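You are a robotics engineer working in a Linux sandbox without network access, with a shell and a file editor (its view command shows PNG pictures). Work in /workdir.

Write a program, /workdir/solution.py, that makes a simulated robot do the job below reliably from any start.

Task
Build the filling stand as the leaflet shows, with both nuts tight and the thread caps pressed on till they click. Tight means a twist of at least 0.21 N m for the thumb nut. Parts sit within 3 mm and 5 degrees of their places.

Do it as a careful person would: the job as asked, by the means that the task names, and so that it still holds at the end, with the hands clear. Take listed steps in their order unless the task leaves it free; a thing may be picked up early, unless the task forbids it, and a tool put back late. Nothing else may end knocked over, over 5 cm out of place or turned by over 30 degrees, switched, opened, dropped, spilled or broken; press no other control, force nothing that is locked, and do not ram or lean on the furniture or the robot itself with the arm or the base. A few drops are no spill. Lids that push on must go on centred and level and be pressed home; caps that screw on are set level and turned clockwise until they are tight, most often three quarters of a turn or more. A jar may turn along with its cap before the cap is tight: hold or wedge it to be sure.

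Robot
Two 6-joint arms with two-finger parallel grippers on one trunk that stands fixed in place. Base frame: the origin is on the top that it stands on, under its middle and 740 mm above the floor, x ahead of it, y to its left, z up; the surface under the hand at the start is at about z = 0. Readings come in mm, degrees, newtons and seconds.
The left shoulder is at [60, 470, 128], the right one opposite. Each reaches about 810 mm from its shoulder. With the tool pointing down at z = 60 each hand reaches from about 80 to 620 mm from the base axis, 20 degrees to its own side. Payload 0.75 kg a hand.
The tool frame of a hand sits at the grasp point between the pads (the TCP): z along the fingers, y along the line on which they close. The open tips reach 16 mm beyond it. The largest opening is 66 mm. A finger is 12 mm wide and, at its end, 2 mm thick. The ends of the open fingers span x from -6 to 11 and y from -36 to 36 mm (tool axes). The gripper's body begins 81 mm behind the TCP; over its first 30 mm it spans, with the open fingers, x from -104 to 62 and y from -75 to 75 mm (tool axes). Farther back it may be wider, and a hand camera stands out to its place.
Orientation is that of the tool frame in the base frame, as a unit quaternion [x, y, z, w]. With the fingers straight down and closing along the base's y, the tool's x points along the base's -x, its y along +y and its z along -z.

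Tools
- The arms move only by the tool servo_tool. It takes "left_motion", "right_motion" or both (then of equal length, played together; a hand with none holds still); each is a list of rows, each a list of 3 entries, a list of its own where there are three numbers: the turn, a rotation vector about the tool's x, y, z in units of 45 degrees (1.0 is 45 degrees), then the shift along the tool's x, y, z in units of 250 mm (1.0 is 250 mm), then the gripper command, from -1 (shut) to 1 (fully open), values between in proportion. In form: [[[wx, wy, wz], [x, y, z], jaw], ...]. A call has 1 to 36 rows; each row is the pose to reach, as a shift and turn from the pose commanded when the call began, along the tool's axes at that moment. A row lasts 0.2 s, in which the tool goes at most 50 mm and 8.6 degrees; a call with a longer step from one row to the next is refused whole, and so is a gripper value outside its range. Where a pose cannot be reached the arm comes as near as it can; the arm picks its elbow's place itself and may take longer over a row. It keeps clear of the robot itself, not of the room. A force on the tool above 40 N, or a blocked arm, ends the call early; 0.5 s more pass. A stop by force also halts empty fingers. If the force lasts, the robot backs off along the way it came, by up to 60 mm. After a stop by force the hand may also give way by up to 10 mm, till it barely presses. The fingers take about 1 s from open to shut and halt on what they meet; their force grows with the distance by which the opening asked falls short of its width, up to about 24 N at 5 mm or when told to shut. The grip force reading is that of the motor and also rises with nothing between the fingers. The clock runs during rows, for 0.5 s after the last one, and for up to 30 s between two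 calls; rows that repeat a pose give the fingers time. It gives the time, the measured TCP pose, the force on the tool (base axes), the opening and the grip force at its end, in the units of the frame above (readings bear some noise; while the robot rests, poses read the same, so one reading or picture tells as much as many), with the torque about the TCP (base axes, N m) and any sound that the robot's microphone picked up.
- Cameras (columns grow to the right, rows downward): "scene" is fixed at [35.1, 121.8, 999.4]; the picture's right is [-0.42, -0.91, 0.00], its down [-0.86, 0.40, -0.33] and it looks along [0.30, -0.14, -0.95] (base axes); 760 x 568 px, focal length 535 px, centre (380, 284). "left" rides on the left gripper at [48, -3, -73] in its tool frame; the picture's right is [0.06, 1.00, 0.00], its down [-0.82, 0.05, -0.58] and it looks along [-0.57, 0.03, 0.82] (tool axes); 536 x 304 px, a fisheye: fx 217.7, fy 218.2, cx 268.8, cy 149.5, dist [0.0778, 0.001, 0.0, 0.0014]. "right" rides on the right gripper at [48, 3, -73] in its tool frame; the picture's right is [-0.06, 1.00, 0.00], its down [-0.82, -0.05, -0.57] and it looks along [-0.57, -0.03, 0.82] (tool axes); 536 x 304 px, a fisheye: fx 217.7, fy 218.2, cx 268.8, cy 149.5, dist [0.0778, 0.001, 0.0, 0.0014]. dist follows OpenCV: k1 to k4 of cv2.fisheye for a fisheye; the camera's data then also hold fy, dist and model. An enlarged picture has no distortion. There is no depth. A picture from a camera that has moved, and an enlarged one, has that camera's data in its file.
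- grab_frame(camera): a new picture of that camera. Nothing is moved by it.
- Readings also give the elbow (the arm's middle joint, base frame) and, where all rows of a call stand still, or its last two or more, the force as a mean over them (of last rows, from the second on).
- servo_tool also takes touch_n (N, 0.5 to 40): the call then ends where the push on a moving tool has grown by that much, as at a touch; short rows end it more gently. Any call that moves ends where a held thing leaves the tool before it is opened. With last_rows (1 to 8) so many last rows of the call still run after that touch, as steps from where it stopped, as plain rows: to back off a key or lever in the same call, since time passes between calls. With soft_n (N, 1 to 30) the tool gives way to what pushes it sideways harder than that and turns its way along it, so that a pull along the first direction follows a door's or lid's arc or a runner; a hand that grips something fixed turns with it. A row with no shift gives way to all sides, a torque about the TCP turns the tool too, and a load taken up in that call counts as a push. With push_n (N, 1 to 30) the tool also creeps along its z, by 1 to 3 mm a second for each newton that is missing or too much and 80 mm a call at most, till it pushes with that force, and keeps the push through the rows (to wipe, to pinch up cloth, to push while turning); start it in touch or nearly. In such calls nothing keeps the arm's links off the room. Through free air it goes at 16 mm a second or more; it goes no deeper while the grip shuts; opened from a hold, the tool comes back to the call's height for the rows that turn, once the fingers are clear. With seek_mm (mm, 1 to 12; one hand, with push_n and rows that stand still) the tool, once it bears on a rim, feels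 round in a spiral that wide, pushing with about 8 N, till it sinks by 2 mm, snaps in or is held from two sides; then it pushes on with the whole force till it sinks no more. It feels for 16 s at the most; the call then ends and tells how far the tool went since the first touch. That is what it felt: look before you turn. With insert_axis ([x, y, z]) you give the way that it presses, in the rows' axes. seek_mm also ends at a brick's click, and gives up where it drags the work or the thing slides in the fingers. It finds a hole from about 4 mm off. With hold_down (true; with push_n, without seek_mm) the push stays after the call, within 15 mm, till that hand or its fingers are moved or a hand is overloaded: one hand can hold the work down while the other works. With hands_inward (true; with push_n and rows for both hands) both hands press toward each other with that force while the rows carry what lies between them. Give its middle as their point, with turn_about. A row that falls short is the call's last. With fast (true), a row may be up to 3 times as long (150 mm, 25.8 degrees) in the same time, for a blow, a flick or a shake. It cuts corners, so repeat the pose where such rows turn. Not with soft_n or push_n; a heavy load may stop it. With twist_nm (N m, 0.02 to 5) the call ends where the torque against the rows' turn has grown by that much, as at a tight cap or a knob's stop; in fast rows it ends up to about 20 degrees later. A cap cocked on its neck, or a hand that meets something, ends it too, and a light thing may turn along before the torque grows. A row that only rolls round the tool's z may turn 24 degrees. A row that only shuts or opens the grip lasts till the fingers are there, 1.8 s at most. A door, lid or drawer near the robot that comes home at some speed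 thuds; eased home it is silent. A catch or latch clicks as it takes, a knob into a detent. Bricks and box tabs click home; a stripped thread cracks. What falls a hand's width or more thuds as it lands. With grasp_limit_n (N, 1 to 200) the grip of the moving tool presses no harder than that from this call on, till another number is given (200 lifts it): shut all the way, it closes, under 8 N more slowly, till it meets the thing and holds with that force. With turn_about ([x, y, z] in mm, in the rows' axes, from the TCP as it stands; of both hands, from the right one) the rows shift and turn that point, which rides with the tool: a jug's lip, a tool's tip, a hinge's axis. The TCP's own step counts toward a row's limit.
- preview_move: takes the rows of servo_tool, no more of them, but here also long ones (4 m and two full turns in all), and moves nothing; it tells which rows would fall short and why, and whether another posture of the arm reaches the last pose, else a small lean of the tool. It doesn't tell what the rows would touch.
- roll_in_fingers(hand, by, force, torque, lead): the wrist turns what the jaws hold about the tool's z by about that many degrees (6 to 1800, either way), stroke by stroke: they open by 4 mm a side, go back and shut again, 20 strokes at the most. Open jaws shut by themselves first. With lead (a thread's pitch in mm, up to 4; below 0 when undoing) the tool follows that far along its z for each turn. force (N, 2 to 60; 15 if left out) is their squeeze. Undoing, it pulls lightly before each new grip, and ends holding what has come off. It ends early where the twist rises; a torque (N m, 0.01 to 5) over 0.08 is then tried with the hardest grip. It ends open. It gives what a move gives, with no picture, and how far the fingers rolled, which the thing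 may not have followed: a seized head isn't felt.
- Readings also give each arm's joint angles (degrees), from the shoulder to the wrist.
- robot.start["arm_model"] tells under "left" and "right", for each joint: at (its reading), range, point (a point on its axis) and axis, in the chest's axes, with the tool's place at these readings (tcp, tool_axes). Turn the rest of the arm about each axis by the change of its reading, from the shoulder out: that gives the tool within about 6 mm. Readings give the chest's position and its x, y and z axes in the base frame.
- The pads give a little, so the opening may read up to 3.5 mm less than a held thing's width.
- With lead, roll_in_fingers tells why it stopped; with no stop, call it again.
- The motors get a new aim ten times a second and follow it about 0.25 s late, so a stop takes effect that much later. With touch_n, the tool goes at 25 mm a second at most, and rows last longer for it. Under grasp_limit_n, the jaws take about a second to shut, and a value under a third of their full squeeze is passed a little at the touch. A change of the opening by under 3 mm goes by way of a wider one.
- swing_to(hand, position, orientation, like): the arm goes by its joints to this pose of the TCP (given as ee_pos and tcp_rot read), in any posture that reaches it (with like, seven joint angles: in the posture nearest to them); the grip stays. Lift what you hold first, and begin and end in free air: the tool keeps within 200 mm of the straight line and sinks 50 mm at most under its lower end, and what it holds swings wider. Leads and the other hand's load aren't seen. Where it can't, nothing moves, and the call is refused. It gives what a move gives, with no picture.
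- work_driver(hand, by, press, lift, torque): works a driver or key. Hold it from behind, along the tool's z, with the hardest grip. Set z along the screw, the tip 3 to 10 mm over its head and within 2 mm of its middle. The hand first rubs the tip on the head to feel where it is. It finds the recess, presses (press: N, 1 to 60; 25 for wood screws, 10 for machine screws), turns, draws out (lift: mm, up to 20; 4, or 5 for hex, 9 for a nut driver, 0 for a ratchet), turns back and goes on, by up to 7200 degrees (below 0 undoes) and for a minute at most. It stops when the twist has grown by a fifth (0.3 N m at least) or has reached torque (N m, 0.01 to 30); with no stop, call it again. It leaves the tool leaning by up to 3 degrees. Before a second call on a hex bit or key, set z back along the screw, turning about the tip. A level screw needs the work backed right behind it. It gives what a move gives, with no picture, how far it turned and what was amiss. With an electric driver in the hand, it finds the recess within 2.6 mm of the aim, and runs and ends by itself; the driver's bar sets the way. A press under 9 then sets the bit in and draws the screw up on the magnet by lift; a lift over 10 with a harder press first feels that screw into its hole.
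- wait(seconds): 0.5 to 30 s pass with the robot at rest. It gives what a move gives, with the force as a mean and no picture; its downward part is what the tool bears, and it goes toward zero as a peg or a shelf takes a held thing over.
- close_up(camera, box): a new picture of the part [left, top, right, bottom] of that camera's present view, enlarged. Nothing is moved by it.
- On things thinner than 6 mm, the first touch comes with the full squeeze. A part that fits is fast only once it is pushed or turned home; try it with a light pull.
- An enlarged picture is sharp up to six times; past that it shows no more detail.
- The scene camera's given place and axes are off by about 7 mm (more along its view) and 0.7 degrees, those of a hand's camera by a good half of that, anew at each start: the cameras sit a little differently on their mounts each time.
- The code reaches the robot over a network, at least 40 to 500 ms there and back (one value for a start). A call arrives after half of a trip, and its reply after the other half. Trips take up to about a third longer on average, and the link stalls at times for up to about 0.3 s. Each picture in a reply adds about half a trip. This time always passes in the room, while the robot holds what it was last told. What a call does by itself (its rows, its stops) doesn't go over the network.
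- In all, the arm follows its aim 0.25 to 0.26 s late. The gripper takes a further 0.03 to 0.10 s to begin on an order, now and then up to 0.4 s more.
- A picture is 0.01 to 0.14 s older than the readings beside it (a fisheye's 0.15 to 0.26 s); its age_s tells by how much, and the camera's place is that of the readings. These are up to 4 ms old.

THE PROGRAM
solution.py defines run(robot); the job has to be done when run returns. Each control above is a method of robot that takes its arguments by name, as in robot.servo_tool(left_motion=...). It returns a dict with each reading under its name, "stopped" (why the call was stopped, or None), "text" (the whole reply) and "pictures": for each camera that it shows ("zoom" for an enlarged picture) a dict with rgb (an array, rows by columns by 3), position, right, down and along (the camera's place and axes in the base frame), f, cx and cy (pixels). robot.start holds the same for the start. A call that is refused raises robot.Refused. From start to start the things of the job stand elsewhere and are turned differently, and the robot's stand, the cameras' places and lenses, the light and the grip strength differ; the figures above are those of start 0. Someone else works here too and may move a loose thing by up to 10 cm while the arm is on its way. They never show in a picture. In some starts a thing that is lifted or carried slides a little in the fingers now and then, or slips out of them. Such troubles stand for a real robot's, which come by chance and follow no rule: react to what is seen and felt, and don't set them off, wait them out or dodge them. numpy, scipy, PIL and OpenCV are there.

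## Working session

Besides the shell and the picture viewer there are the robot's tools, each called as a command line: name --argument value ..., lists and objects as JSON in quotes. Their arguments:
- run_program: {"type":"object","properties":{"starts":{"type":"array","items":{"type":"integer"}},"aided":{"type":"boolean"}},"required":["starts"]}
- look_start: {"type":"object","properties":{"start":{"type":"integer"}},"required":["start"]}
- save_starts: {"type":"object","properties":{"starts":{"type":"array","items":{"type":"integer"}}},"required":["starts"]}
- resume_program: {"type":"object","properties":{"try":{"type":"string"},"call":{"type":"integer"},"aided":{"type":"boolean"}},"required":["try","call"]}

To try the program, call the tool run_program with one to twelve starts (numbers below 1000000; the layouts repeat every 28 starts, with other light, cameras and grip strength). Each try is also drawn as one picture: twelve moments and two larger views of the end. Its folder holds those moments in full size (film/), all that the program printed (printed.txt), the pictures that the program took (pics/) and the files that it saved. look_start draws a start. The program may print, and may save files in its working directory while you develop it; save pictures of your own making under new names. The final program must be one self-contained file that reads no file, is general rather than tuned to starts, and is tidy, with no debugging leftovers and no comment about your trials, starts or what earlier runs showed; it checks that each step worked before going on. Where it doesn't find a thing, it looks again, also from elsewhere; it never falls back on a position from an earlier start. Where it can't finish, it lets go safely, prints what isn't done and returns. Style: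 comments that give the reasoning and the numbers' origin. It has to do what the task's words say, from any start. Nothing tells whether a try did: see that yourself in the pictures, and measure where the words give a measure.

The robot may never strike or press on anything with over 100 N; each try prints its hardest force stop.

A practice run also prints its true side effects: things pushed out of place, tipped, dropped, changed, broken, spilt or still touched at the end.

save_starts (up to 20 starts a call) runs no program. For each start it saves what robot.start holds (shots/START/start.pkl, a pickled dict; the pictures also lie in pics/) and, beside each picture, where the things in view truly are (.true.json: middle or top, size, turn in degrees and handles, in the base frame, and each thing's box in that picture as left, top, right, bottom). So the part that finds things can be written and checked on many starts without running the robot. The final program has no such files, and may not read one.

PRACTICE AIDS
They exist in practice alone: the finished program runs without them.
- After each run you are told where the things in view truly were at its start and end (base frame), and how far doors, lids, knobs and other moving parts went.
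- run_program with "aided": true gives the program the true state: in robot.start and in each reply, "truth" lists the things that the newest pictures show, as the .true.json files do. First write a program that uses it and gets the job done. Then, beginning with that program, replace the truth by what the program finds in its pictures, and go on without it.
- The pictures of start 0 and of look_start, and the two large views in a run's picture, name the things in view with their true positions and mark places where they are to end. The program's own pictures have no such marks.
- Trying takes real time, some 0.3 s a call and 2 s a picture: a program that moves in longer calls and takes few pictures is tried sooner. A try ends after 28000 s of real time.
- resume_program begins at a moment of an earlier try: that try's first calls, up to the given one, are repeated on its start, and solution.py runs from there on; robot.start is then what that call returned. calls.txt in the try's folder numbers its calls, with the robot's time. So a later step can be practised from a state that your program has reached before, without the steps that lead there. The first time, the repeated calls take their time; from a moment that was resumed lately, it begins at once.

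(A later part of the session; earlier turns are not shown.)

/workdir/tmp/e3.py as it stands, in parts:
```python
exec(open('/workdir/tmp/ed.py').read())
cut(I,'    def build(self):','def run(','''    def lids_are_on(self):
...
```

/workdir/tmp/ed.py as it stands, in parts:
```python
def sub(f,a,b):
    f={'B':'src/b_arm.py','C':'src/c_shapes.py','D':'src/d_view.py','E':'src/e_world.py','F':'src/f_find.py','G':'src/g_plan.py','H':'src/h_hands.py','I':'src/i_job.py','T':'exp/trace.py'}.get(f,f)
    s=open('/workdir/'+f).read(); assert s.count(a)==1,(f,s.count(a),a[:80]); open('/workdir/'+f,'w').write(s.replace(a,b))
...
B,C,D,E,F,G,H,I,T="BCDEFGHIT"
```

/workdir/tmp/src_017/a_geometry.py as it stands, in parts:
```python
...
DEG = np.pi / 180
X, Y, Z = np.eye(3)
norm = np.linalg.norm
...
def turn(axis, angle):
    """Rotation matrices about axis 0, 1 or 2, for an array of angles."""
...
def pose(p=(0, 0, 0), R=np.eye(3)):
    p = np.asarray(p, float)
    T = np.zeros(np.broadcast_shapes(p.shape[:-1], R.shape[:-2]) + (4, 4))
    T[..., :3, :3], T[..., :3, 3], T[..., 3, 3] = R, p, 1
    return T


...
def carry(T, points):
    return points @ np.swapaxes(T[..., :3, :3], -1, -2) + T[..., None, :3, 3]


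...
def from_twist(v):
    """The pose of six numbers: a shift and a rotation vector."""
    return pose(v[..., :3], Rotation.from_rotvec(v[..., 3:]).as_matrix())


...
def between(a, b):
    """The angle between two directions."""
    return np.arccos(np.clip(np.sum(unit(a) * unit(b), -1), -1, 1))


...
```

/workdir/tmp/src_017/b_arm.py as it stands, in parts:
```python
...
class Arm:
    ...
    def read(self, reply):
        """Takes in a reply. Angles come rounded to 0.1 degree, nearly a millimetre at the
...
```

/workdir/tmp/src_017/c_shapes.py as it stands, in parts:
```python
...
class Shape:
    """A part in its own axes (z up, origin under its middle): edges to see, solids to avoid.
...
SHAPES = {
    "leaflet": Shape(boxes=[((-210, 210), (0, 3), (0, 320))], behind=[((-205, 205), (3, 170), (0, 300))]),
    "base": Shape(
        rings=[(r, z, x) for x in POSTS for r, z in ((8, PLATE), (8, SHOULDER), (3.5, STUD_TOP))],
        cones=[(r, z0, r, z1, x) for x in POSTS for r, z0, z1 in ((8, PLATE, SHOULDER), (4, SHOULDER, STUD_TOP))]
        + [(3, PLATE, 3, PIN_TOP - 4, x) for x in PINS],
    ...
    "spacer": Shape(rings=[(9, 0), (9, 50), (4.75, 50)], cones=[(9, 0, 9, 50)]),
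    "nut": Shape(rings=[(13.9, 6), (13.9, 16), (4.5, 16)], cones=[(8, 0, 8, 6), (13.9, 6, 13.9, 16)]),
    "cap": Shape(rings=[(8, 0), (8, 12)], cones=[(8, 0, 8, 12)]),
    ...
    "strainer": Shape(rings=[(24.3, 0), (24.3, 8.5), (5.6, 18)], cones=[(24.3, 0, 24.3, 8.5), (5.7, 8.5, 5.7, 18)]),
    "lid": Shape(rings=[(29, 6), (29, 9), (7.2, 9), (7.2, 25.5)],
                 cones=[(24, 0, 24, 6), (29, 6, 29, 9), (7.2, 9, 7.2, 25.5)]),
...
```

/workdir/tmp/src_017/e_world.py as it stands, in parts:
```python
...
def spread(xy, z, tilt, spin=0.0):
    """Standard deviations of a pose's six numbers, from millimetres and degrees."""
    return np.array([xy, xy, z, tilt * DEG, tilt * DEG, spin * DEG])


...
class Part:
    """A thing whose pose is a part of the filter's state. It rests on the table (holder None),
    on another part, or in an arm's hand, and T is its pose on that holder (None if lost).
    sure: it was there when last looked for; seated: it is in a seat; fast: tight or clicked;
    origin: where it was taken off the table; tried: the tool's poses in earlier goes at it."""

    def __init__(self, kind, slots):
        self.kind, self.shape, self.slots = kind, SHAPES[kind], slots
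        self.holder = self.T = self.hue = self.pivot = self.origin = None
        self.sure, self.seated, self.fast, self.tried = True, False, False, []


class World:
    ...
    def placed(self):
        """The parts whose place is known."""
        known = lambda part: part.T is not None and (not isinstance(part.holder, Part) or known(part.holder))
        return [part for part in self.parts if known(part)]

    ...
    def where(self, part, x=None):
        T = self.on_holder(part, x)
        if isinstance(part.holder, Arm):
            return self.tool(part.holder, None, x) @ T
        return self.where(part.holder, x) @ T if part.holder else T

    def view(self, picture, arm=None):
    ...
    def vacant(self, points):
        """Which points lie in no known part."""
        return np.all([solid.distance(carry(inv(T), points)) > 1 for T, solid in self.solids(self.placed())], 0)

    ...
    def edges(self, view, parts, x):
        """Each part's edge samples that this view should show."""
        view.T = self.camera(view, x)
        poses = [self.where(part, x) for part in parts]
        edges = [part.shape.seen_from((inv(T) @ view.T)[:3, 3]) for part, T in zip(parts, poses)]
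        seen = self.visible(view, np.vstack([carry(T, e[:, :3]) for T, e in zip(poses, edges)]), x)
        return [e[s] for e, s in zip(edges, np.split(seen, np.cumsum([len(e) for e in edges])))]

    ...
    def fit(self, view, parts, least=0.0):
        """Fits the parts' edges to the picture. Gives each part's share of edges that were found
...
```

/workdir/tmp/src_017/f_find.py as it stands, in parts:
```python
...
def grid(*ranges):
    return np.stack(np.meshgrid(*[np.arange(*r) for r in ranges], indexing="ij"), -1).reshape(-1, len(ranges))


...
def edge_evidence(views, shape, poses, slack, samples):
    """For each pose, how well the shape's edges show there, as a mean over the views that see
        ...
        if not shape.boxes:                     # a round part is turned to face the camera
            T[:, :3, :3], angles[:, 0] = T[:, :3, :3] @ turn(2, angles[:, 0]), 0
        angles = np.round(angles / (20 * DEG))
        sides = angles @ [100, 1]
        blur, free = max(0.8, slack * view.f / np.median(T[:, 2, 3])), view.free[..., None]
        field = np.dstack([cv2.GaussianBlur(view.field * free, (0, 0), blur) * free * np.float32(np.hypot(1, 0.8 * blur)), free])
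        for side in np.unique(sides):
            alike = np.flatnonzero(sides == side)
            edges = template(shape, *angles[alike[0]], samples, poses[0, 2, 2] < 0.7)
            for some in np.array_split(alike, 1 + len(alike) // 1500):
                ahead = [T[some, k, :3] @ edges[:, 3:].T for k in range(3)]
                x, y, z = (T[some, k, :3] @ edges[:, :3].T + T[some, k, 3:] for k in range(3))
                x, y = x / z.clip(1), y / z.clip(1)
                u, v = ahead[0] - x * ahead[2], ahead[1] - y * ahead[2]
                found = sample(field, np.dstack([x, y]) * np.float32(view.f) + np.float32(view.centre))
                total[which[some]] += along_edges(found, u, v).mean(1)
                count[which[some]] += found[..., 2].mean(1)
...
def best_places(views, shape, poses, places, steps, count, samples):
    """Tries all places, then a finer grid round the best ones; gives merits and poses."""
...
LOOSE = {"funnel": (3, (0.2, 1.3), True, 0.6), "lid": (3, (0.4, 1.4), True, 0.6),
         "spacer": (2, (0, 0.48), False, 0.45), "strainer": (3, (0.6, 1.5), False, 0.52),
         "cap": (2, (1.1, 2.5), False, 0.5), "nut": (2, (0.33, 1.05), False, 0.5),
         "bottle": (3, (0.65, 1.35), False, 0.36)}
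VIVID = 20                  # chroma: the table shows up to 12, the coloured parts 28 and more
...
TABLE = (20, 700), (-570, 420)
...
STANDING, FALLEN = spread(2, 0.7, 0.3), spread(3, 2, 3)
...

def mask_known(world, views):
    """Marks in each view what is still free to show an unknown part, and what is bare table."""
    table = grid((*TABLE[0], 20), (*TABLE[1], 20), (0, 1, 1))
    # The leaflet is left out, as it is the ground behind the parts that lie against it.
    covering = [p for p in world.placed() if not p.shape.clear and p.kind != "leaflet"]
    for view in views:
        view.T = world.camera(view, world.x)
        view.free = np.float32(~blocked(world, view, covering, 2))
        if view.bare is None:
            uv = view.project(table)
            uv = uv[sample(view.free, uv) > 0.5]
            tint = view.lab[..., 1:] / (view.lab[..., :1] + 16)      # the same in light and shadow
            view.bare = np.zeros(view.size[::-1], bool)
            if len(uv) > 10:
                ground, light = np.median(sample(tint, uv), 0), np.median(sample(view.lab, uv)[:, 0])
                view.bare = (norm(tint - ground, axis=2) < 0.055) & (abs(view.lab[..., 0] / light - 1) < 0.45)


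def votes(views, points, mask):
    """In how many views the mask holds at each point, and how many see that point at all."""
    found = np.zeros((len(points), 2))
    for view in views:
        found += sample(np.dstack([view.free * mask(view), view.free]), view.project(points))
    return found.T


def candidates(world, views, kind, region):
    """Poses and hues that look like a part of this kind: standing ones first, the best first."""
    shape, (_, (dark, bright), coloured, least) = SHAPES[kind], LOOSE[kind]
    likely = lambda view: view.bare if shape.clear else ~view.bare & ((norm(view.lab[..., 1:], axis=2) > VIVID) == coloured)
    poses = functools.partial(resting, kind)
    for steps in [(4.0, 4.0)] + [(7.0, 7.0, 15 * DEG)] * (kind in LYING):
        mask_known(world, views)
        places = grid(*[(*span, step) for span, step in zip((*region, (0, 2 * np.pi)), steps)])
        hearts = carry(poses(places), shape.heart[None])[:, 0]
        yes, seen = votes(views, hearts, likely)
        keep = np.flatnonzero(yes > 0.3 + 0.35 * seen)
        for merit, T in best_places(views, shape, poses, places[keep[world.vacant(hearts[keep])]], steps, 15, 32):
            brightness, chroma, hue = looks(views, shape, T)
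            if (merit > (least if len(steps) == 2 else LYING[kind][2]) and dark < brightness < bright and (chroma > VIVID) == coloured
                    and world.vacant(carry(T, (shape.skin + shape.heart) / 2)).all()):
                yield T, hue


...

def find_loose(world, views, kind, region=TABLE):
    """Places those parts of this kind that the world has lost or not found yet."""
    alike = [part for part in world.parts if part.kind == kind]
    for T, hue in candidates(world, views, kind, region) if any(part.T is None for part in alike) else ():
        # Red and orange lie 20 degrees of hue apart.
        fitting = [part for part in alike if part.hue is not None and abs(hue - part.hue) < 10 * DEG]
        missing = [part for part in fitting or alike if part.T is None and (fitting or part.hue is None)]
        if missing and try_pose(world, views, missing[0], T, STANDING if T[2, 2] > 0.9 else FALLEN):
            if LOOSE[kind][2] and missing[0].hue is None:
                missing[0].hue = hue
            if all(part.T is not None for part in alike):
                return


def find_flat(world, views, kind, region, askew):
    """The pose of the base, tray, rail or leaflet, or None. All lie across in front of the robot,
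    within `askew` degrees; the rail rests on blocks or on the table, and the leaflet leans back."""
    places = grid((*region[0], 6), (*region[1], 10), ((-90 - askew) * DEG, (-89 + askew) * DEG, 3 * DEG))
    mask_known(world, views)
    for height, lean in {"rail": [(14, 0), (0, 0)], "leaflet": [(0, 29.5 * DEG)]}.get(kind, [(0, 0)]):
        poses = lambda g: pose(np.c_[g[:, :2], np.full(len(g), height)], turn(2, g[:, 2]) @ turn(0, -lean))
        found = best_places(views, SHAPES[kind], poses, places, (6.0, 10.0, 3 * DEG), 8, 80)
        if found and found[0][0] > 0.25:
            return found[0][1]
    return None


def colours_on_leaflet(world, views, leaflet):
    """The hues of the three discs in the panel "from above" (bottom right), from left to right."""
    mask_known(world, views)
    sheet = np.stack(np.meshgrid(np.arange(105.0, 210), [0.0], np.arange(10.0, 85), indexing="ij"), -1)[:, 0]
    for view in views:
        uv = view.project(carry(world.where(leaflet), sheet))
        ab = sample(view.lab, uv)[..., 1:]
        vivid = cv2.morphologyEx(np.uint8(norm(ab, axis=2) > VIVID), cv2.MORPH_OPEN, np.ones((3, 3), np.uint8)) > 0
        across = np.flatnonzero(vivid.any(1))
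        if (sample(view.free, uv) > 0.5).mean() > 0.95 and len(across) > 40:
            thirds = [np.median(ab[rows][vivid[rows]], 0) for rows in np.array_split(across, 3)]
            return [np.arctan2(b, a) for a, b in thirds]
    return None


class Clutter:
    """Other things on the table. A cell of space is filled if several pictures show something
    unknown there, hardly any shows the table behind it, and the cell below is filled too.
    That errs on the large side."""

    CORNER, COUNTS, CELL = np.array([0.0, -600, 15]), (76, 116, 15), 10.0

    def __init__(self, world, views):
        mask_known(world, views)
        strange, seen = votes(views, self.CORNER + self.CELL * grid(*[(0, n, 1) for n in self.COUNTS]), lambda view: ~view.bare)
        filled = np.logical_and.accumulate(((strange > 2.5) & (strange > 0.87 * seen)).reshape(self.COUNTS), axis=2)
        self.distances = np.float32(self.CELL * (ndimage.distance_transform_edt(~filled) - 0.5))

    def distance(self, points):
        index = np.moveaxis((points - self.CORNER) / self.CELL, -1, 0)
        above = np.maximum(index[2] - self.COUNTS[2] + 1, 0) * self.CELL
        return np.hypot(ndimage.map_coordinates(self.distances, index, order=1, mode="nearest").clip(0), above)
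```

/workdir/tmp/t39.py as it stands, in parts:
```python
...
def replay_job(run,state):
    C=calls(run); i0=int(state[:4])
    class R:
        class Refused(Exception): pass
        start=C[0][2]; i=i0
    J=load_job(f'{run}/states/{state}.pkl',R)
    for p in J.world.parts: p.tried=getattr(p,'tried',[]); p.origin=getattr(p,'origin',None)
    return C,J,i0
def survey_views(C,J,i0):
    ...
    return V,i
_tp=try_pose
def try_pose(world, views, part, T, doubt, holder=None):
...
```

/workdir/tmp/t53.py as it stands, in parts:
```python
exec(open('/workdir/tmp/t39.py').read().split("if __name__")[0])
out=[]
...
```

View /workdir/tmp/v.png

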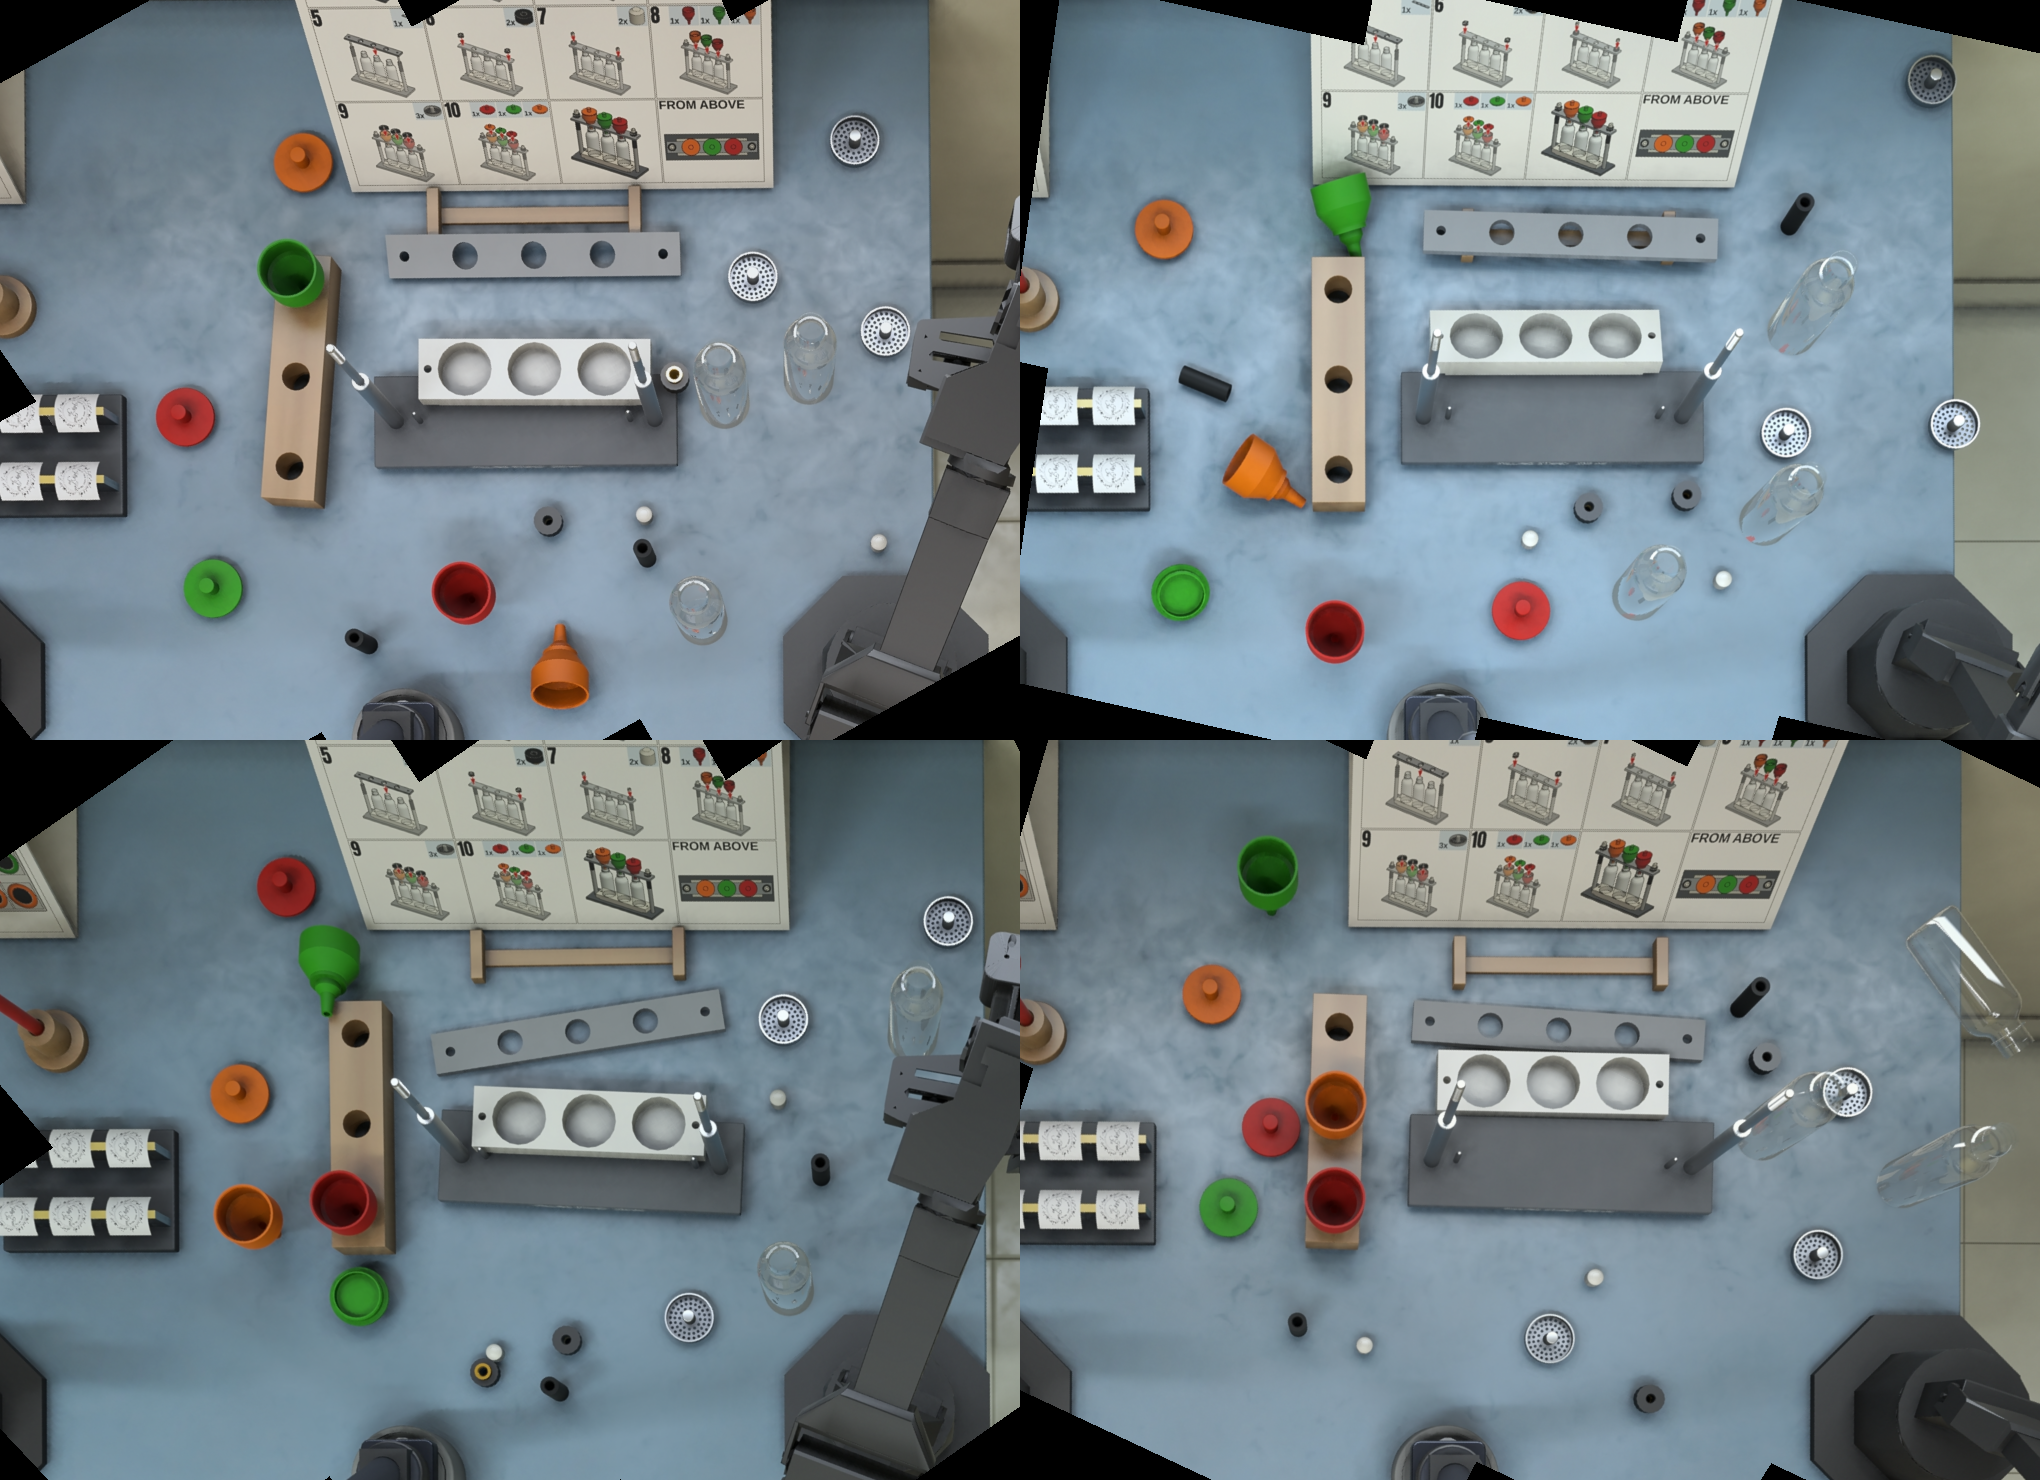

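```bash
cd /workdir; cat tmp/ed.py; cat src/d_view.py; cat exp/mock.py
```

```text
def sub(f,a,b):
    f={'B':'src/b_arm.py','C':'src/c_shapes.py','D':'src/d_view.py','E':'src/e_world.py','F':'src/f_find.py','G':'src/g_plan.py','H':'src/h_hands.py','I':'src/i_job.py','T':'exp/trace.py'}.get(f,f)
    s=open('/workdir/'+f).read(); assert s.count(a)==1,(f,s.count(a),a[:80]); open('/workdir/'+f,'w').write(s.replace(a,b))
def cut(f,a,z,b):
    """replaces from a up to (not including) z; z='' means to the end"""
    g={'B':'src/b_arm.py','C':'src/c_shapes.py','D':'src/d_view.py','E':'src/e_world.py','F':'src/f_find.py','G':'src/g_plan.py','H':'src/h_hands.py','I':'src/i_job.py','T':'exp/trace.py'}.get(f,f)
    s=open('/workdir/'+g).read(); assert s.count(a)==1,(f,s.count(a),a[:80]); i=s.index(a); j=s.index(z,i+1) if z else len(s); open('/workdir/'+g,'w').write(s[:i]+b+s[j:])

B,C,D,E,F,G,H,I,T="BCDEFGHIT"


# ------------------------------------------------------------------------------------ pictures

def camera_pose(picture):
    axes = np.array([picture["right"], picture["down"], picture["along"]]).T
    return pose(picture["position"], Rotation.from_matrix(axes).as_matrix())


def sample(image, uv):
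    """Bilinear look-up of an array of pixel places; zero outside."""
    count = uv.size // 2
    places = np.zeros((count // 512 + 1, 512, 2), np.float32)       # remap takes maps of limited size
    places.reshape(-1, 2)[:count] = uv.reshape(-1, 2)
    values = cv2.remap(image, places, None, cv2.INTER_LINEAR).reshape((-1,) + image.shape[2:])
    return values[:count].reshape(uv.shape[:-1] + image.shape[2:])


def along_edges(field, u, v):
    """From an edge field: 1 where an edge runs along (u, v), -1 across, 0 on plain or busy ground."""
    return (field[..., 0] * (v * v - u * u) - 2 * field[..., 1] * u * v) / (u * u + v * v + 1e-9)


class View:
    """A picture without distortion. For a hand's camera, q and width are the arm's state."""

    def __init__(self, picture, arm=None, q=None, width=None):
        self.arm, self.q, self.width = arm, q, width
        self.others, self.free, self.bare = [], None, None
        self.given = self.T = camera_pose(picture)
        self.f, self.centre = picture["f"], np.array([picture["cx"], picture["cy"]]) - 0.5
        if "rgb" in picture:
            lab = cv2.cvtColor(np.asarray(picture["rgb"], np.float32) / 255, cv2.COLOR_RGB2Lab)
            self.lab = cv2.GaussianBlur(lab, (0, 0), 0.6)
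            self.size = np.array(lab.shape[1::-1])
            # Edges as a field of doubled angles, so that their sign doesn't count. It saturates
            # at a few times the picture's grain: a clear bottle's edge counts like a dark one.
            gx, gy = cv2.Sobel(self.lab, -1, 1, 0) / 8, cv2.Sobel(self.lab, -1, 0, 1) / 8
            field = np.dstack([(gx * gx - gy * gy).sum(2), 2 * (gx * gy).sum(2)])
            strength = norm(field, axis=2, keepdims=True)
            self.faint = max(0.8, 3 * np.sqrt(np.quantile(strength[::4, ::4], 0.3)))
            self.field = field / (strength + np.float32(self.faint ** 2))

    def pixels(self, points):
        """Where points given in the camera's axes appear."""
        return points[..., :2] * (self.f / np.maximum(points[..., 2:], 1e-3)) + self.centre

    def project(self, points):
        return self.pixels((points - self.T[:3, 3]) @ self.T[:3, :3])

    def inside(self, uv):
        return ((uv > 3) & (uv < self.size - 4)).all(-1)

    def agreement(self, uv, tangents, blur):
        return along_edges(sample(cv2.GaussianBlur(self.field, (0, 0), blur), uv), tangents[..., 0], tangents[..., 1])

    def nearest_edges(self, uv, normals, reach):
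        """The way along each normal to the best edge within reach, and how clear that is."""
        steps = np.arange(-int(reach) - 2, int(reach) + 3)
        line = uv[:, None] + steps[:, None] * normals[:, None]
        along = normals[:, None, ::-1] * [1, -1]
        profile = sum(sample(self.lab, line + k * along) for k in (-1, 0, 1)) / 3
        slope = norm(profile[:, 2:] - profile[:, :-2], axis=2) / 2
        before, peak, after, steps = slope[:, :-2], slope[:, 1:-1], slope[:, 2:], steps[2:-2]
        merit = (peak >= before) * (peak > after) * np.sqrt(peak) * np.exp(-(steps / reach) ** 2)
        best = np.arange(len(uv)), merit.argmax(1)
        before, peak, after = before[best], peak[best], after[best]
        way = steps[best[1]] + np.clip((before - after) / np.minimum(2 * (before - 2 * peak + after), -1e-6), -1, 1)
        clear = along_edges(sample(self.field, uv + way[:, None] * normals), normals[:, 1], -normals[:, 0])
        return way, np.maximum(clear, 0) ** 2 * (merit[best] > 0)
# kinematic smoke test of the whole job from a surveyed state: RUN STATE
exec(open('/workdir/exp/off.py').read())
LOG=lambda *a:None
class Mock:
    class Refused(Exception): pass
    def __init__(s,st): s.start=st; s.n=0; s.turned=0
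    def attach(s,J): s.J=J; s.st={a.side:dict(T=a.tool(a.aim),q=a.q,w=a.width) for a in J.arms}; s.tw=.05; s.heard=None
    def reply(s):
        r=dict(stopped=None,text='',heard=s.heard); s.n+=1
        for a in s.J.arms:
            d=s.st[a.side]; q=d['q'].copy(); T=a.tool(q); q[[0,3,5]]*=-a.out
            r.update({a.side+'_joint angles':np.insert(q/DEG,2,0),a.side+'_ee_pos':T[:3,3],a.side+'_tcp_rot':Rotation.from_matrix(T[:3,:3]).as_quat(),a.side+'_gripper_width':d['w'],a.side+'_wrist_torque':-s.tw*T[:3,2]})
        return r
    def swing_to(s,hand,position,orientation,like): s.st[hand]['T']=pose(position,Rotation.from_quat(orientation).as_matrix()); return s.reply()
    def servo_tool(s,**k):
        a=[a for a in s.J.arms if a.side+'_motion' in k][0]; d=s.st[a.side]; rows=k[a.side+'_motion']; assert 0<len(rows)<=36; json.dumps(k)
        Ts=[d['T']]+[d['T']@from_twist(np.r_[np.array(x[1])*250,np.array(x[0])*45*DEG]) for x in rows]
        for A,B in zip(Ts,Ts[1:]):
            t=to_twist(inv(A)@B)
            if norm(t[:3])>50 or norm(t[3:])>(24 if norm(t[3:5])<.2*DEG else 8.6)*DEG: print('   long row',t[:3].round(),(t[3:]/DEG).round(1)); raise s.Refused('long row')
        Ts[-1]=raised(Ts[-1],-6.5*('push_n' in k)); d['T']=Ts[-1]; aim=a.solve(Ts[-1]); q5=d['q'][5]; d['q']=aim-a.trail[:,2]*a.lever(aim-a.trail[:,2]*a.lever(aim)); w=(rows[-1][2]+1)*33
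        d['w']=w if w>1 else HANDLING['nut'].widths[0] if s.nut else HANDLING[s.J.plan.part.kind].widths[s.J.plan.grip]
        s.heard='snap' if a.load and a.load.kind=='cap' and a.load.holder is a and s.J.world.where(a.load)[2,3]<s.J.world.where(s.J.base)[2,3]+211 else None; s.tw=.05
        if s.nut and w<1:
            s.nut.T[2,3]-=(d['q'][5]-q5)*PITCH/2/np.pi; s.tw=.05+max(NUT_HOME-s.nut.T[2,3],0)/PITCH*360*.018; s.log.append(round(s.tw,2))
        return s.reply()
    nut=None
run,state=sys.argv[1:3]; C=calls(run); M=Mock(C[0][2]); J=load_job(f'{run}/states/{state}.pkl',M); M.attach(J)
for p in J.world.parts: p.tried=[]; p.origin=None
Hands.overlook=lambda *a:None; World.refit=lambda *a:1
FAIL=os.environ.get('FAIL')
Hands.inspect=lambda s,arm,part,*a,**k: not(part.kind==FAIL and part.holder is arm)
def _sv(s):
    for p in s.world.parts: p.sure=True
Job.survey=_sv
_t=Hands.tighten
def tg(s,nut,home):
    M.nut=nut; M.log=[]; n=M.n
    try: _t(s,nut,home)
    finally: M.nut=None; print('tighten',M.n-n,M.log[-8:])
Hands.tighten=tg
if len(sys.argv)>3: exec(sys.argv[3])
J.build(); print(M.n,'calls',[a.load for a in J.arms])
```

```bash
cd /workdir; cat > tmp/e60.py <<'E'
exec(open('/workdir/tmp/ed.py').read())
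# shapes: undersides
sub(C,'''"nut": Shape(rings=[(13.9, 6), (13.9, 16), (4.5, 16)],''','''"nut": Shape(rings=[(4.5, 0), (8, 0), (13.9, 6), (13.9, 16), (4.5, 16)],''')
sub(C,'''"lid": Shape(rings=[(29, 6),''','''"lid": Shape(rings=[(21, 0), (24, 0), (29, 6),''')
# parts
sub(E,'''    origin: where it was taken off the table; tried: the tool's poses in earlier goes at it."""''',
'''    origin: where it was taken off the table; seat: the pose on its holder at which it was let go;
    fell: the pose from which it has dropped; tried: the tool's poses in earlier goes at it."""''')
sub(E,'self.holder = self.T = self.hue = self.pivot = self.origin = None','self.holder = self.T = self.hue = self.pivot = self.origin = self.seat = self.fell = None')
# finder
sub(F,'''def mask_known(world, views):
    """Marks in each view what is still free to show an unknown part, and what is bare table."""
    table = grid((*TABLE[0], 20), (*TABLE[1], 20), (0, 1, 1))
    # The leaflet is left out, as it is the ground behind the parts that lie against it.
    covering = [p for p in world.placed() if not p.shape.clear and p.kind != "leaflet"]
''','''def mask_known(world, views, grounds=("leaflet",)):
    """Marks in each view what is still free to show an unknown part, and what is bare table.
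    The grounds are left free, as they are what shows behind parts that lie on or against them."""
    table = grid((*TABLE[0], 20), (*TABLE[1], 20), (0, 1, 1))
    covering = [p for p in world.placed() if not p.shape.clear and p.kind not in grounds]
''')
sub(F,'''def candidates(world, views, kind, region):
    """Poses and hues that look like a part of this kind: standing ones first, the best first."""
    shape, (_, (dark, bright), coloured, least) = SHAPES[kind], LOOSE[kind]
    likely = lambda view: view.bare if shape.clear else ~view.bare & ((norm(view.lab[..., 1:], axis=2) > VIVID) == coloured)
''','''def other_than_table(coloured):
    return lambda view: ~view.bare & ((norm(view.lab[..., 1:], axis=2) > VIVID) == coloured)


def candidates(world, views, kind):
    """Poses and hues that look like a part of this kind: standing ones first, the best first."""
    shape, (_, (dark, bright), coloured, least) = SHAPES[kind], LOOSE[kind]
    likely = (lambda view: view.bare) if shape.clear else other_than_table(coloured)
''')
sub(F,'zip((*region, (0, 2 * np.pi)), steps)','zip((*TABLE, (0, 2 * np.pi)), steps)')
sub(F,'def find_loose(world, views, kind, region=TABLE):','def find_loose(world, views, kind):')
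sub(F,'candidates(world, views, kind, region) if any','candidates(world, views, kind) if any')
sub(F,'''        found = best_places(views, SHAPES[kind], poses, places, (6.0, 10.0, 3 * DEG), 8, 80)
        if found and found[0][0] > 0.25:
            return found[0][1]
    return None
''','''        found = best_places(views, SHAPES[kind], poses, places, (6.0, 10.0, 3 * DEG), 8, 80)
        if found and found[0][0] > 0.25:
            return found[0][1]
    return None


def find_fallen(world, views, part):
    """Places a part that has dropped. It may have rolled by 150 mm, and lie any way up and on other
    things. So poses are drawn at random where no bare table shows, and bred on ever sharper edges."""
    shape, dice = part.shape, world.dice
    mask_known(world, views, ("leaflet", "base"))
    corner, counts = np.r_[part.fell[:2, 3] - 160 - shape.reach, 0], np.int_([64 + shape.reach / 2.5] * 2 + [20])
    cells = corner + 5 * grid(*[(0, n, 1) for n in counts])
    yes, seen = votes(views, cells, other_than_table(part.hue is not None))
    filled = yes > 0.3 + 0.6 * seen
    filled[filled] = world.vacant(cells[filled])
    middle = shape.heart + Z * shape.height / 2 * bool(shape.boxes)
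    skin = shape.skin[dice.permutation(len(shape.skin))[:20]] - middle
    levers = np.sqrt((skin ** 2).sum(1).mean() - (skin ** 2).mean(0))

    def plausible(poses):
        points = carry(poses, np.vstack([0.6 * skin, skin]))
        inside = ndimage.map_coordinates(filled.reshape(counts), (points[:, :20] - corner).T / 5, order=0)
        return poses[(inside.mean(0) > 0.7) & (abs(points[..., 2].min(1) - 20) < 24)]

    spots = cells[filled & (cells[:, 2] < 60)]
    if not len(spots):
        return
    spots = dice.choice(spots, 400000) + dice.uniform(-2.5, 2.5, (400000, 3))
    # Tray and rail are too long to tumble; they keep their heading and only tilt.
    turns = dice.normal(size=spots.shape) * (np.array([20, 3, 8]) * DEG if shape.boxes else 10)
    poses = pose(spots, part.fell[:3, :3] @ Rotation.from_rotvec(turns).as_matrix())
    for slack, kept in ((4, 600), (2.5, 200), (1.8, 100), (1.2, 50), (1, 1)):
        poses = plausible(poses)[:60000]
        if not len(poses):
            return
        merit = edge_evidence(views, shape, poses @ pose(-middle), slack, 64 if shape.boxes else 40)
        best = poses[np.argsort(-merit)[:kept]]
        poses = np.resize(best, (6000, 4, 4)) @ from_twist(dice.normal(size=(6000, 6)) * 0.5 * slack / np.r_[1, 1, 1, levers])
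    try_pose(world, views, part, best[0] @ pose(-middle), FALLEN / 2 + spread(0, 0, 0, 1) * bool(shape.boxes))
''')
sub(F,'samples, poses[0, 2, 2] < 0.7)','samples, poses[:, 2, 2].max() < 0.7)')
E
python3 tmp/e60.py; cat > tmp/t54.py <<'E'
# test of find_fallen on the drop runs: RUN
exec(open('/workdir/tmp/t39.py').read().split("_tp=try_pose")[0])
import re
run='runs/'+sys.argv[1]; kinds=sys.argv[2].split(',') if len(sys.argv)>2 else None
_tp=try_pose; SH=[]
def try_pose(world, views, part, T, doubt, holder=None):
    f=world.fit; SH.clear()
    world.fit=lambda *a,**k:(SH.append(f(*a,**k)),SH[-1])[1]
    r=_tp(world,views,part,T,doubt,holder); del world.fit; return r
states=sorted(os.listdir(run+'/states'))
for si,state in enumerate(states):
    C,J,i0=replay_job(run,state[:-4]); V,i=survey_views(C,J,i0); W=J.world; views=V[1:]
    tr=max([r['truth'] for n,k,r,t in C[i0:i] if isinstance(r,dict) and r.get('truth')],key=len)
    ttr=[r['truth'] for n,k,r,t in C[i0:i] if isinstance(r,dict) and r.get('truth')]
    for p in W.parts: p.seat=p.fell=None
    if si==1:
        J.tray.T=None
    lost=[p for p in W.parts if p.T is None and hasattr(p,'last')]
    for v in V:
        W.fit(v,[p for p in (J.base,J.rail) if p.T is not None],0.4)
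    for k in LOOSE: find_loose(W,views,k)
    for p in lost:
        if p.shape.clear or (kinds and p.kind not in kinds): continue
        old=None if p.T is None else W.where(p); keep=(p.T,W.x.copy(),W.P.copy())
        # the standard finder's identity may differ: take the nearest of the kind
        q=p
        if not p.shape.boxes:
            al=[a for a in W.parts if a.kind==p.kind and (p.hue is None or a is p)]
            q=min(al,key=lambda a: 100 if a.T is None else norm(W.where(a)[:2,3]-p.last[:2])); old=None if q.T is None else W.where(q); keep=(q.T,W.x.copy(),W.P.copy())
        q.T=None; q.fell=pose(p.last+[20,20,0],turn(2,-90*DEG)); t=time.time(); find_fallen(W,views,q); t=time.time()-t
        d=lambda T: None if T is None else (carry(T,q.shape.height/2*Z[None])[0].round().tolist(),round(between(T[:3,2],Z)/DEG))
        new=None if q.T is None else W.where(q); ref=new if new is not None else old if old is not None else q.fell
        c=[(x['centre'],x['tilt']) for x in ttr[0]+tr if x['name'].endswith(p.kind) and norm(x['centre'][:2]-ref[:2,3])<100]
        c=min(c,key=lambda x:norm(x[0][:2]-ref[:2,3]),default=None)
        print(sys.argv[1],si,p.kind,'t%.0f'%t,'std',d(old),'new',d(new),'true',c,np.array(SH).ravel(),flush=True)
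        if not q.shape.boxes: q.T,W.x,W.P=keep; q.pivot=np.zeros(3)
E
export OMP_NUM_THREADS=1; nproc; for r in 0 1 2 3 4 6 7 8; do python3 tmp/t54.py 018_start$r > tmp/f54_$r.txt 2>&1 & done; wait; cat tmp/f54_*.txt | cut -c1-200
```

```text
1
018_start1 0 tray t43 std None new ([362.0, -171.0, 25.0], 1) true ([367.0, -173.0, 25.0], 0) [0.87 0.93 1.   0.93 0.99 0.94]
018_start1 0 lid t12 std ([189.0, 160.0, 12.0], 0) new ([189.0, 160.0, 13.0], 1) true None [0.79 0.97 0.97 0.96 0.68]
018_start1 0 lid t10 std ([53.0, 115.0, 13.0], 0) new ([53.0, 115.0, 13.0], 0) true ([55.0, 111.0, 13.0], 0) [0.81 0.94 0.95 0.64 0.66 0.72]
018_start1 0 strainer t11 std ([112.0, -315.0, 10.0], 0) new ([112.0, -315.0, 10.0], 2) true ([117.0, -318.0, 9.0], 0) [0.92 0.91 0.91 0.94 0.66 0.85]
018_start1 0 strainer t13 std ([449.0, -425.0, 9.0], 1) new ([449.0, -425.0, 9.0], 1) true ([454.0, -427.0, 9.0], 0) [0.93 0.91 0.71 0.61 0.7  0.72]
018_start1 0 strainer t14 std ([592.0, -513.0, 9.0], 0) new ([592.0, -513.0, 8.0], 1) true ([598.0, -514.0, 9.0], 0) [0.91 0.9  0.86 0.84 0.88 0.67]
018_start1 0 cap t12 std ([183.0, -242.0, 5.0], 0) new ([184.0, -245.0, 10.0], 40) true None [0.92 0.91 0.76 0.86 0.77 0.86]
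018_start1 0 cap t12 std ([183.0, -242.0, 5.0], 0) new ([184.0, -245.0, 10.0], 40) true None [0.91 0.9  0.8  0.86 0.79 0.85]
018_start1 0 nut t11 std ([331.0, 182.0, 9.0], 0) new ([331.0, 182.0, 9.0], 2) true None [0.96 0.96 0.91 0.89 0.82 0.9 ]
018_start1 0 nut t10 std ([334.0, -366.0, 8.0], 0) new ([334.0, -366.0, 8.0], 2) true None [0.99 0.98 0.88 0.86 0.81 0.92]
018_start1 1 tray t21 std None new ([363.0, -171.0, 25.0], 1) true ([367.0, -173.0, 25.0], 0) [0.96 0.95 0.92 0.84 1.   0.98]
018_start1 1 rail t19 std None new ([530.0, -112.0, 27.0], 54) true ([475.0, -148.0, 4.0], 0) [0.7  0.4  0.65 0.83 0.56 0.54]
018_start1 1 funnel t13 std ([403.0, 126.0, 38.0], 0) new None true ([404.0, 125.0, 39.0], 0) [0.28 0.29 0.3  0.39 0.47 0.51]
018_start1 1 funnel t7 std ([549.0, 120.0, 38.0], 0) new None true ([551.0, 119.0, 39.0], 0) [0.29 0.31 0.37 0.45 0.33]
018_start1 1 spacer t7 std ([246.0, -381.0, 7.0], 90) new ([246.0, -381.0, 8.0], 91) true ([251.0, -383.0, 8.0], 90) [0.99 0.94 0.97 0.92 0.88 0.95]
018_start1 1 spacer t7 std ([217.0, -144.0, 25.0], 0) new ([217.0, -143.0, 26.0], 0) true ([221.0, -146.0, 25.0], 0) [0.98 0.99 0.96 0.95 0.91 0.97]
018_start4 0 tray t43 std None new ([386.0, -115.0, 19.0], 17) true ([397.0, -116.0, 19.0], 18) [0.88 0.86 0.93 0.97 0.86 0.91]
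018_start4 0 lid t10 std ([87.0, 3.0, 12.0], 0) new ([87.0, 3.0, 13.0], 0) true None [0.98 0.97 0.78 0.97 0.81 0.94]
018_start4 0 lid t11 std ([523.0, 178.0, 12.0], 0) new ([523.0, 178.0, 12.0], 0) true ([536.0, 176.0, 13.0], 0) [0.81 0.96 0.98 0.83 0.79 0.67]
018_start4 0 lid t10 std ([124.0, 212.0, 13.0], 0) new ([124.0, 212.0, 13.0], 0) true ([137.0, 212.0, 13.0], 0) [0.98 0.95 0.97 0.66 0.77]
018_start4 0 strainer t12 std ([376.0, -449.0, 9.0], 0) new ([374.0, -446.0, 3.0], 168) true ([385.0, -449.0, 9.0], 0) [0.72 0.89 0.76 0.46 0.73 0.49]
018_start4 0 strainer t11 std ([275.0, -318.0, 10.0], 0) new ([276.0, -319.0, 4.0], 151) true ([285.0, -318.0, 9.0], 0) [0.8  0.88 0.67 0.85 0.72 0.6 ]
018_start4 0 strainer t9 std ([536.0, -395.0, 9.0], 0) new ([534.0, -394.0, 4.0], 177) true ([546.0, -397.0, 9.0], 0) [0.96 0.82 0.83 0.89 0.83 0.65]
018_start4 0 cap t10 std ([291.0, -379.0, 6.0], 0) new ([291.0, -380.0, 7.0], 14) true None [0.82 0.79 0.58 0.56 0.66 0.83]
018_start4 0 nut t11 std ([227.0, -121.0, 8.0], 0) new ([227.0, -121.0, 7.0], 3) true None [0.92 0.92 0.91 0.95 0.94 0.88]
018_start4 0 nut t11 std ([430.0, 223.0, 8.0], 0) new ([431.0, 223.0, 8.0], 2) true None [0.97 0.74 0.87 0.96 0.99]
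018_start4 1 tray t20 std None new ([386.0, -115.0, 19.0], 17) true ([397.0, -116.0, 19.0], 18) [0.88 0.87 0.96 0.92 0.78 0.85]
018_start4 1 rail t23 std None new None true ([462.0, -104.0, 4.0], 0) [0.36 0.42 0.61 0.38 0.61 0.28]
018_start4 1 funnel t10 std ([284.0, 149.0, 39.0], 0) new ([293.0, 157.0, 39.0], 16) true ([296.0, 149.0, 39.0], 0) [0.63 0.63 0.47 0.46 0.57 0.39]
018_start4 1 funnel t11 std ([126.0, -94.0, 39.0], 0) new ([131.0, -94.0, 40.0], 8) true ([137.0, -93.0, 39.0], 0) [0.83 0.53 0.53 0.47 0.47]
018_start4 1 spacer t13 std ([159.0, -14.0, 24.0], 0) new ([159.0, -14.0, 25.0], 0) true ([170.0, -13.0, 25.0], 0) [0.88 0.91 0.97 0.95 0.95 0.96]
018_start8 0 tray t43 std None new ([391.0, -101.0, 18.0], 15) true ([389.0, -106.0, 18.0], 15) [0.84 0.87 0.88 0.93 0.92 0.85]
018_start8 0 lid t11 std ([128.0, -80.0, 12.0], 0) new ([128.0, -80.0, 13.0], 1) true ([127.0, -84.0, 13.0], 0) [0.97 0.9  0.97 0.71 0.81 0.8 ]
018_start8 0 lid t11 std ([507.0, 275.0, 12.0], 0) new ([506.0, 275.0, 14.0], 0) true ([507.0, 270.0, 13.0], 0) [0.78 0.97 0.97 0.65]
018_start8 0 lid t12 std None new ([146.0, 259.0, 15.0], 145) true None [0.75 0.6  0.72 0.87]
018_start8 0 strainer t13 std ([305.0, -343.0, 9.0], 0) new ([306.0, -343.0, 3.0], 168) true ([304.0, -348.0, 9.0], 0) [0.64 0.7  0.92 0.64 0.96 0.72]
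018_start8 0 strainer t14 std None new ([658.0, -490.0, 7.0], 1) true ([655.0, -495.0, 9.0], 0) [0.87 0.81 0.8  0.65]
018_start8 0 strainer t13 std ([314.0, -512.0, 9.0], 0) new ([314.0, -512.0, 8.0], 1) true ([312.0, -516.0, 9.0], 0) [0.96 0.94 0.72 0.66 0.9  0.9 ]
018_start8 0 cap t12 std ([159.0, -280.0, 6.0], 0) new ([159.0, -280.0, 6.0], 1) true None [0.91 0.91 0.77 0.81 0.86 0.84]
018_start8 0 nut t12 std ([241.0, -243.0, 8.0], 0) new ([241.0, -243.0, 8.0], 1) true None [0.93 0.95 0.96 0.89 0.93 0.9 ]
018_start8 0 nut t12 std ([229.0, -146.0, 8.0], 0) new ([229.0, -146.0, 8.0], 2) true None [0.99 0.91 0.89 0.93 0.96 0.84]
018_start8 1 tray t18 std None new ([391.0, -101.0, 18.0], 15) true ([389.0, -106.0, 18.0], 15) [0.83 0.88 0.88 0.94 0.92 0.77]
018_start8 1 rail t18 std None new ([496.0, -127.0, 17.0], 1) true ([495.0, -132.0, 18.0], 0) [0.99 0.99 0.92 0.99 0.91 0.78]
018_start8 1 funnel t8 std ([96.0, 105.0, 39.0], 0) new ([94.0, 96.0, 37.0], 13) true ([95.0, 101.0, 39.0], 0) [0.57 0.54 0.43 0.64 0.47 0.34]
018_start8 1 funnel t7 std ([254.0, 169.0, 18.0], 67) new ([253.0, 169.0, 19.0], 67) true ([252.0, 164.0, 20.0], 67) [0.83 0.65 0.73 0.85 0.73 0.68]
018_start8 1 funnel t7 std ([510.0, 93.0, 16.0], 67) new None true ([507.0, 87.0, 20.0], 67) [0.33 0.32 0.32 0.35 0.34 0.36]
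018_start8 1 lid t7 std None new ([147.0, 259.0, 14.0], 145) true None [0.77 0.57 0.64 0.6  0.83]
018_start8 1 spacer t8 std ([355.0, 235.0, 5.0], 92) new ([354.0, 235.0, 7.0], 89) true ([353.0, 229.0, 8.0], 90) [0.96 0.95 0.97 0.95 0.9  0.9 ]
018_start8 1 spacer t8 std ([514.0, -349.0, 24.0], 0) new ([515.0, -349.0, 23.0], 180) true ([513.0, -355.0, 25.0], 0) [0.97 0.98 0.93 1.   0.69 0.4 ]
018_start8 1 strainer t7 std ([314.0, -511.0, 9.0], 0) new ([314.0, -512.0, 7.0], 4) true ([312.0, -516.0, 9.0], 0) [0.77 0.73 0.68 0.81 0.85 0.85]bash:  9252 Killed                     python3 tmp/t54.py 018_start$r > tmp/f54_$r.txt 2>&1
```

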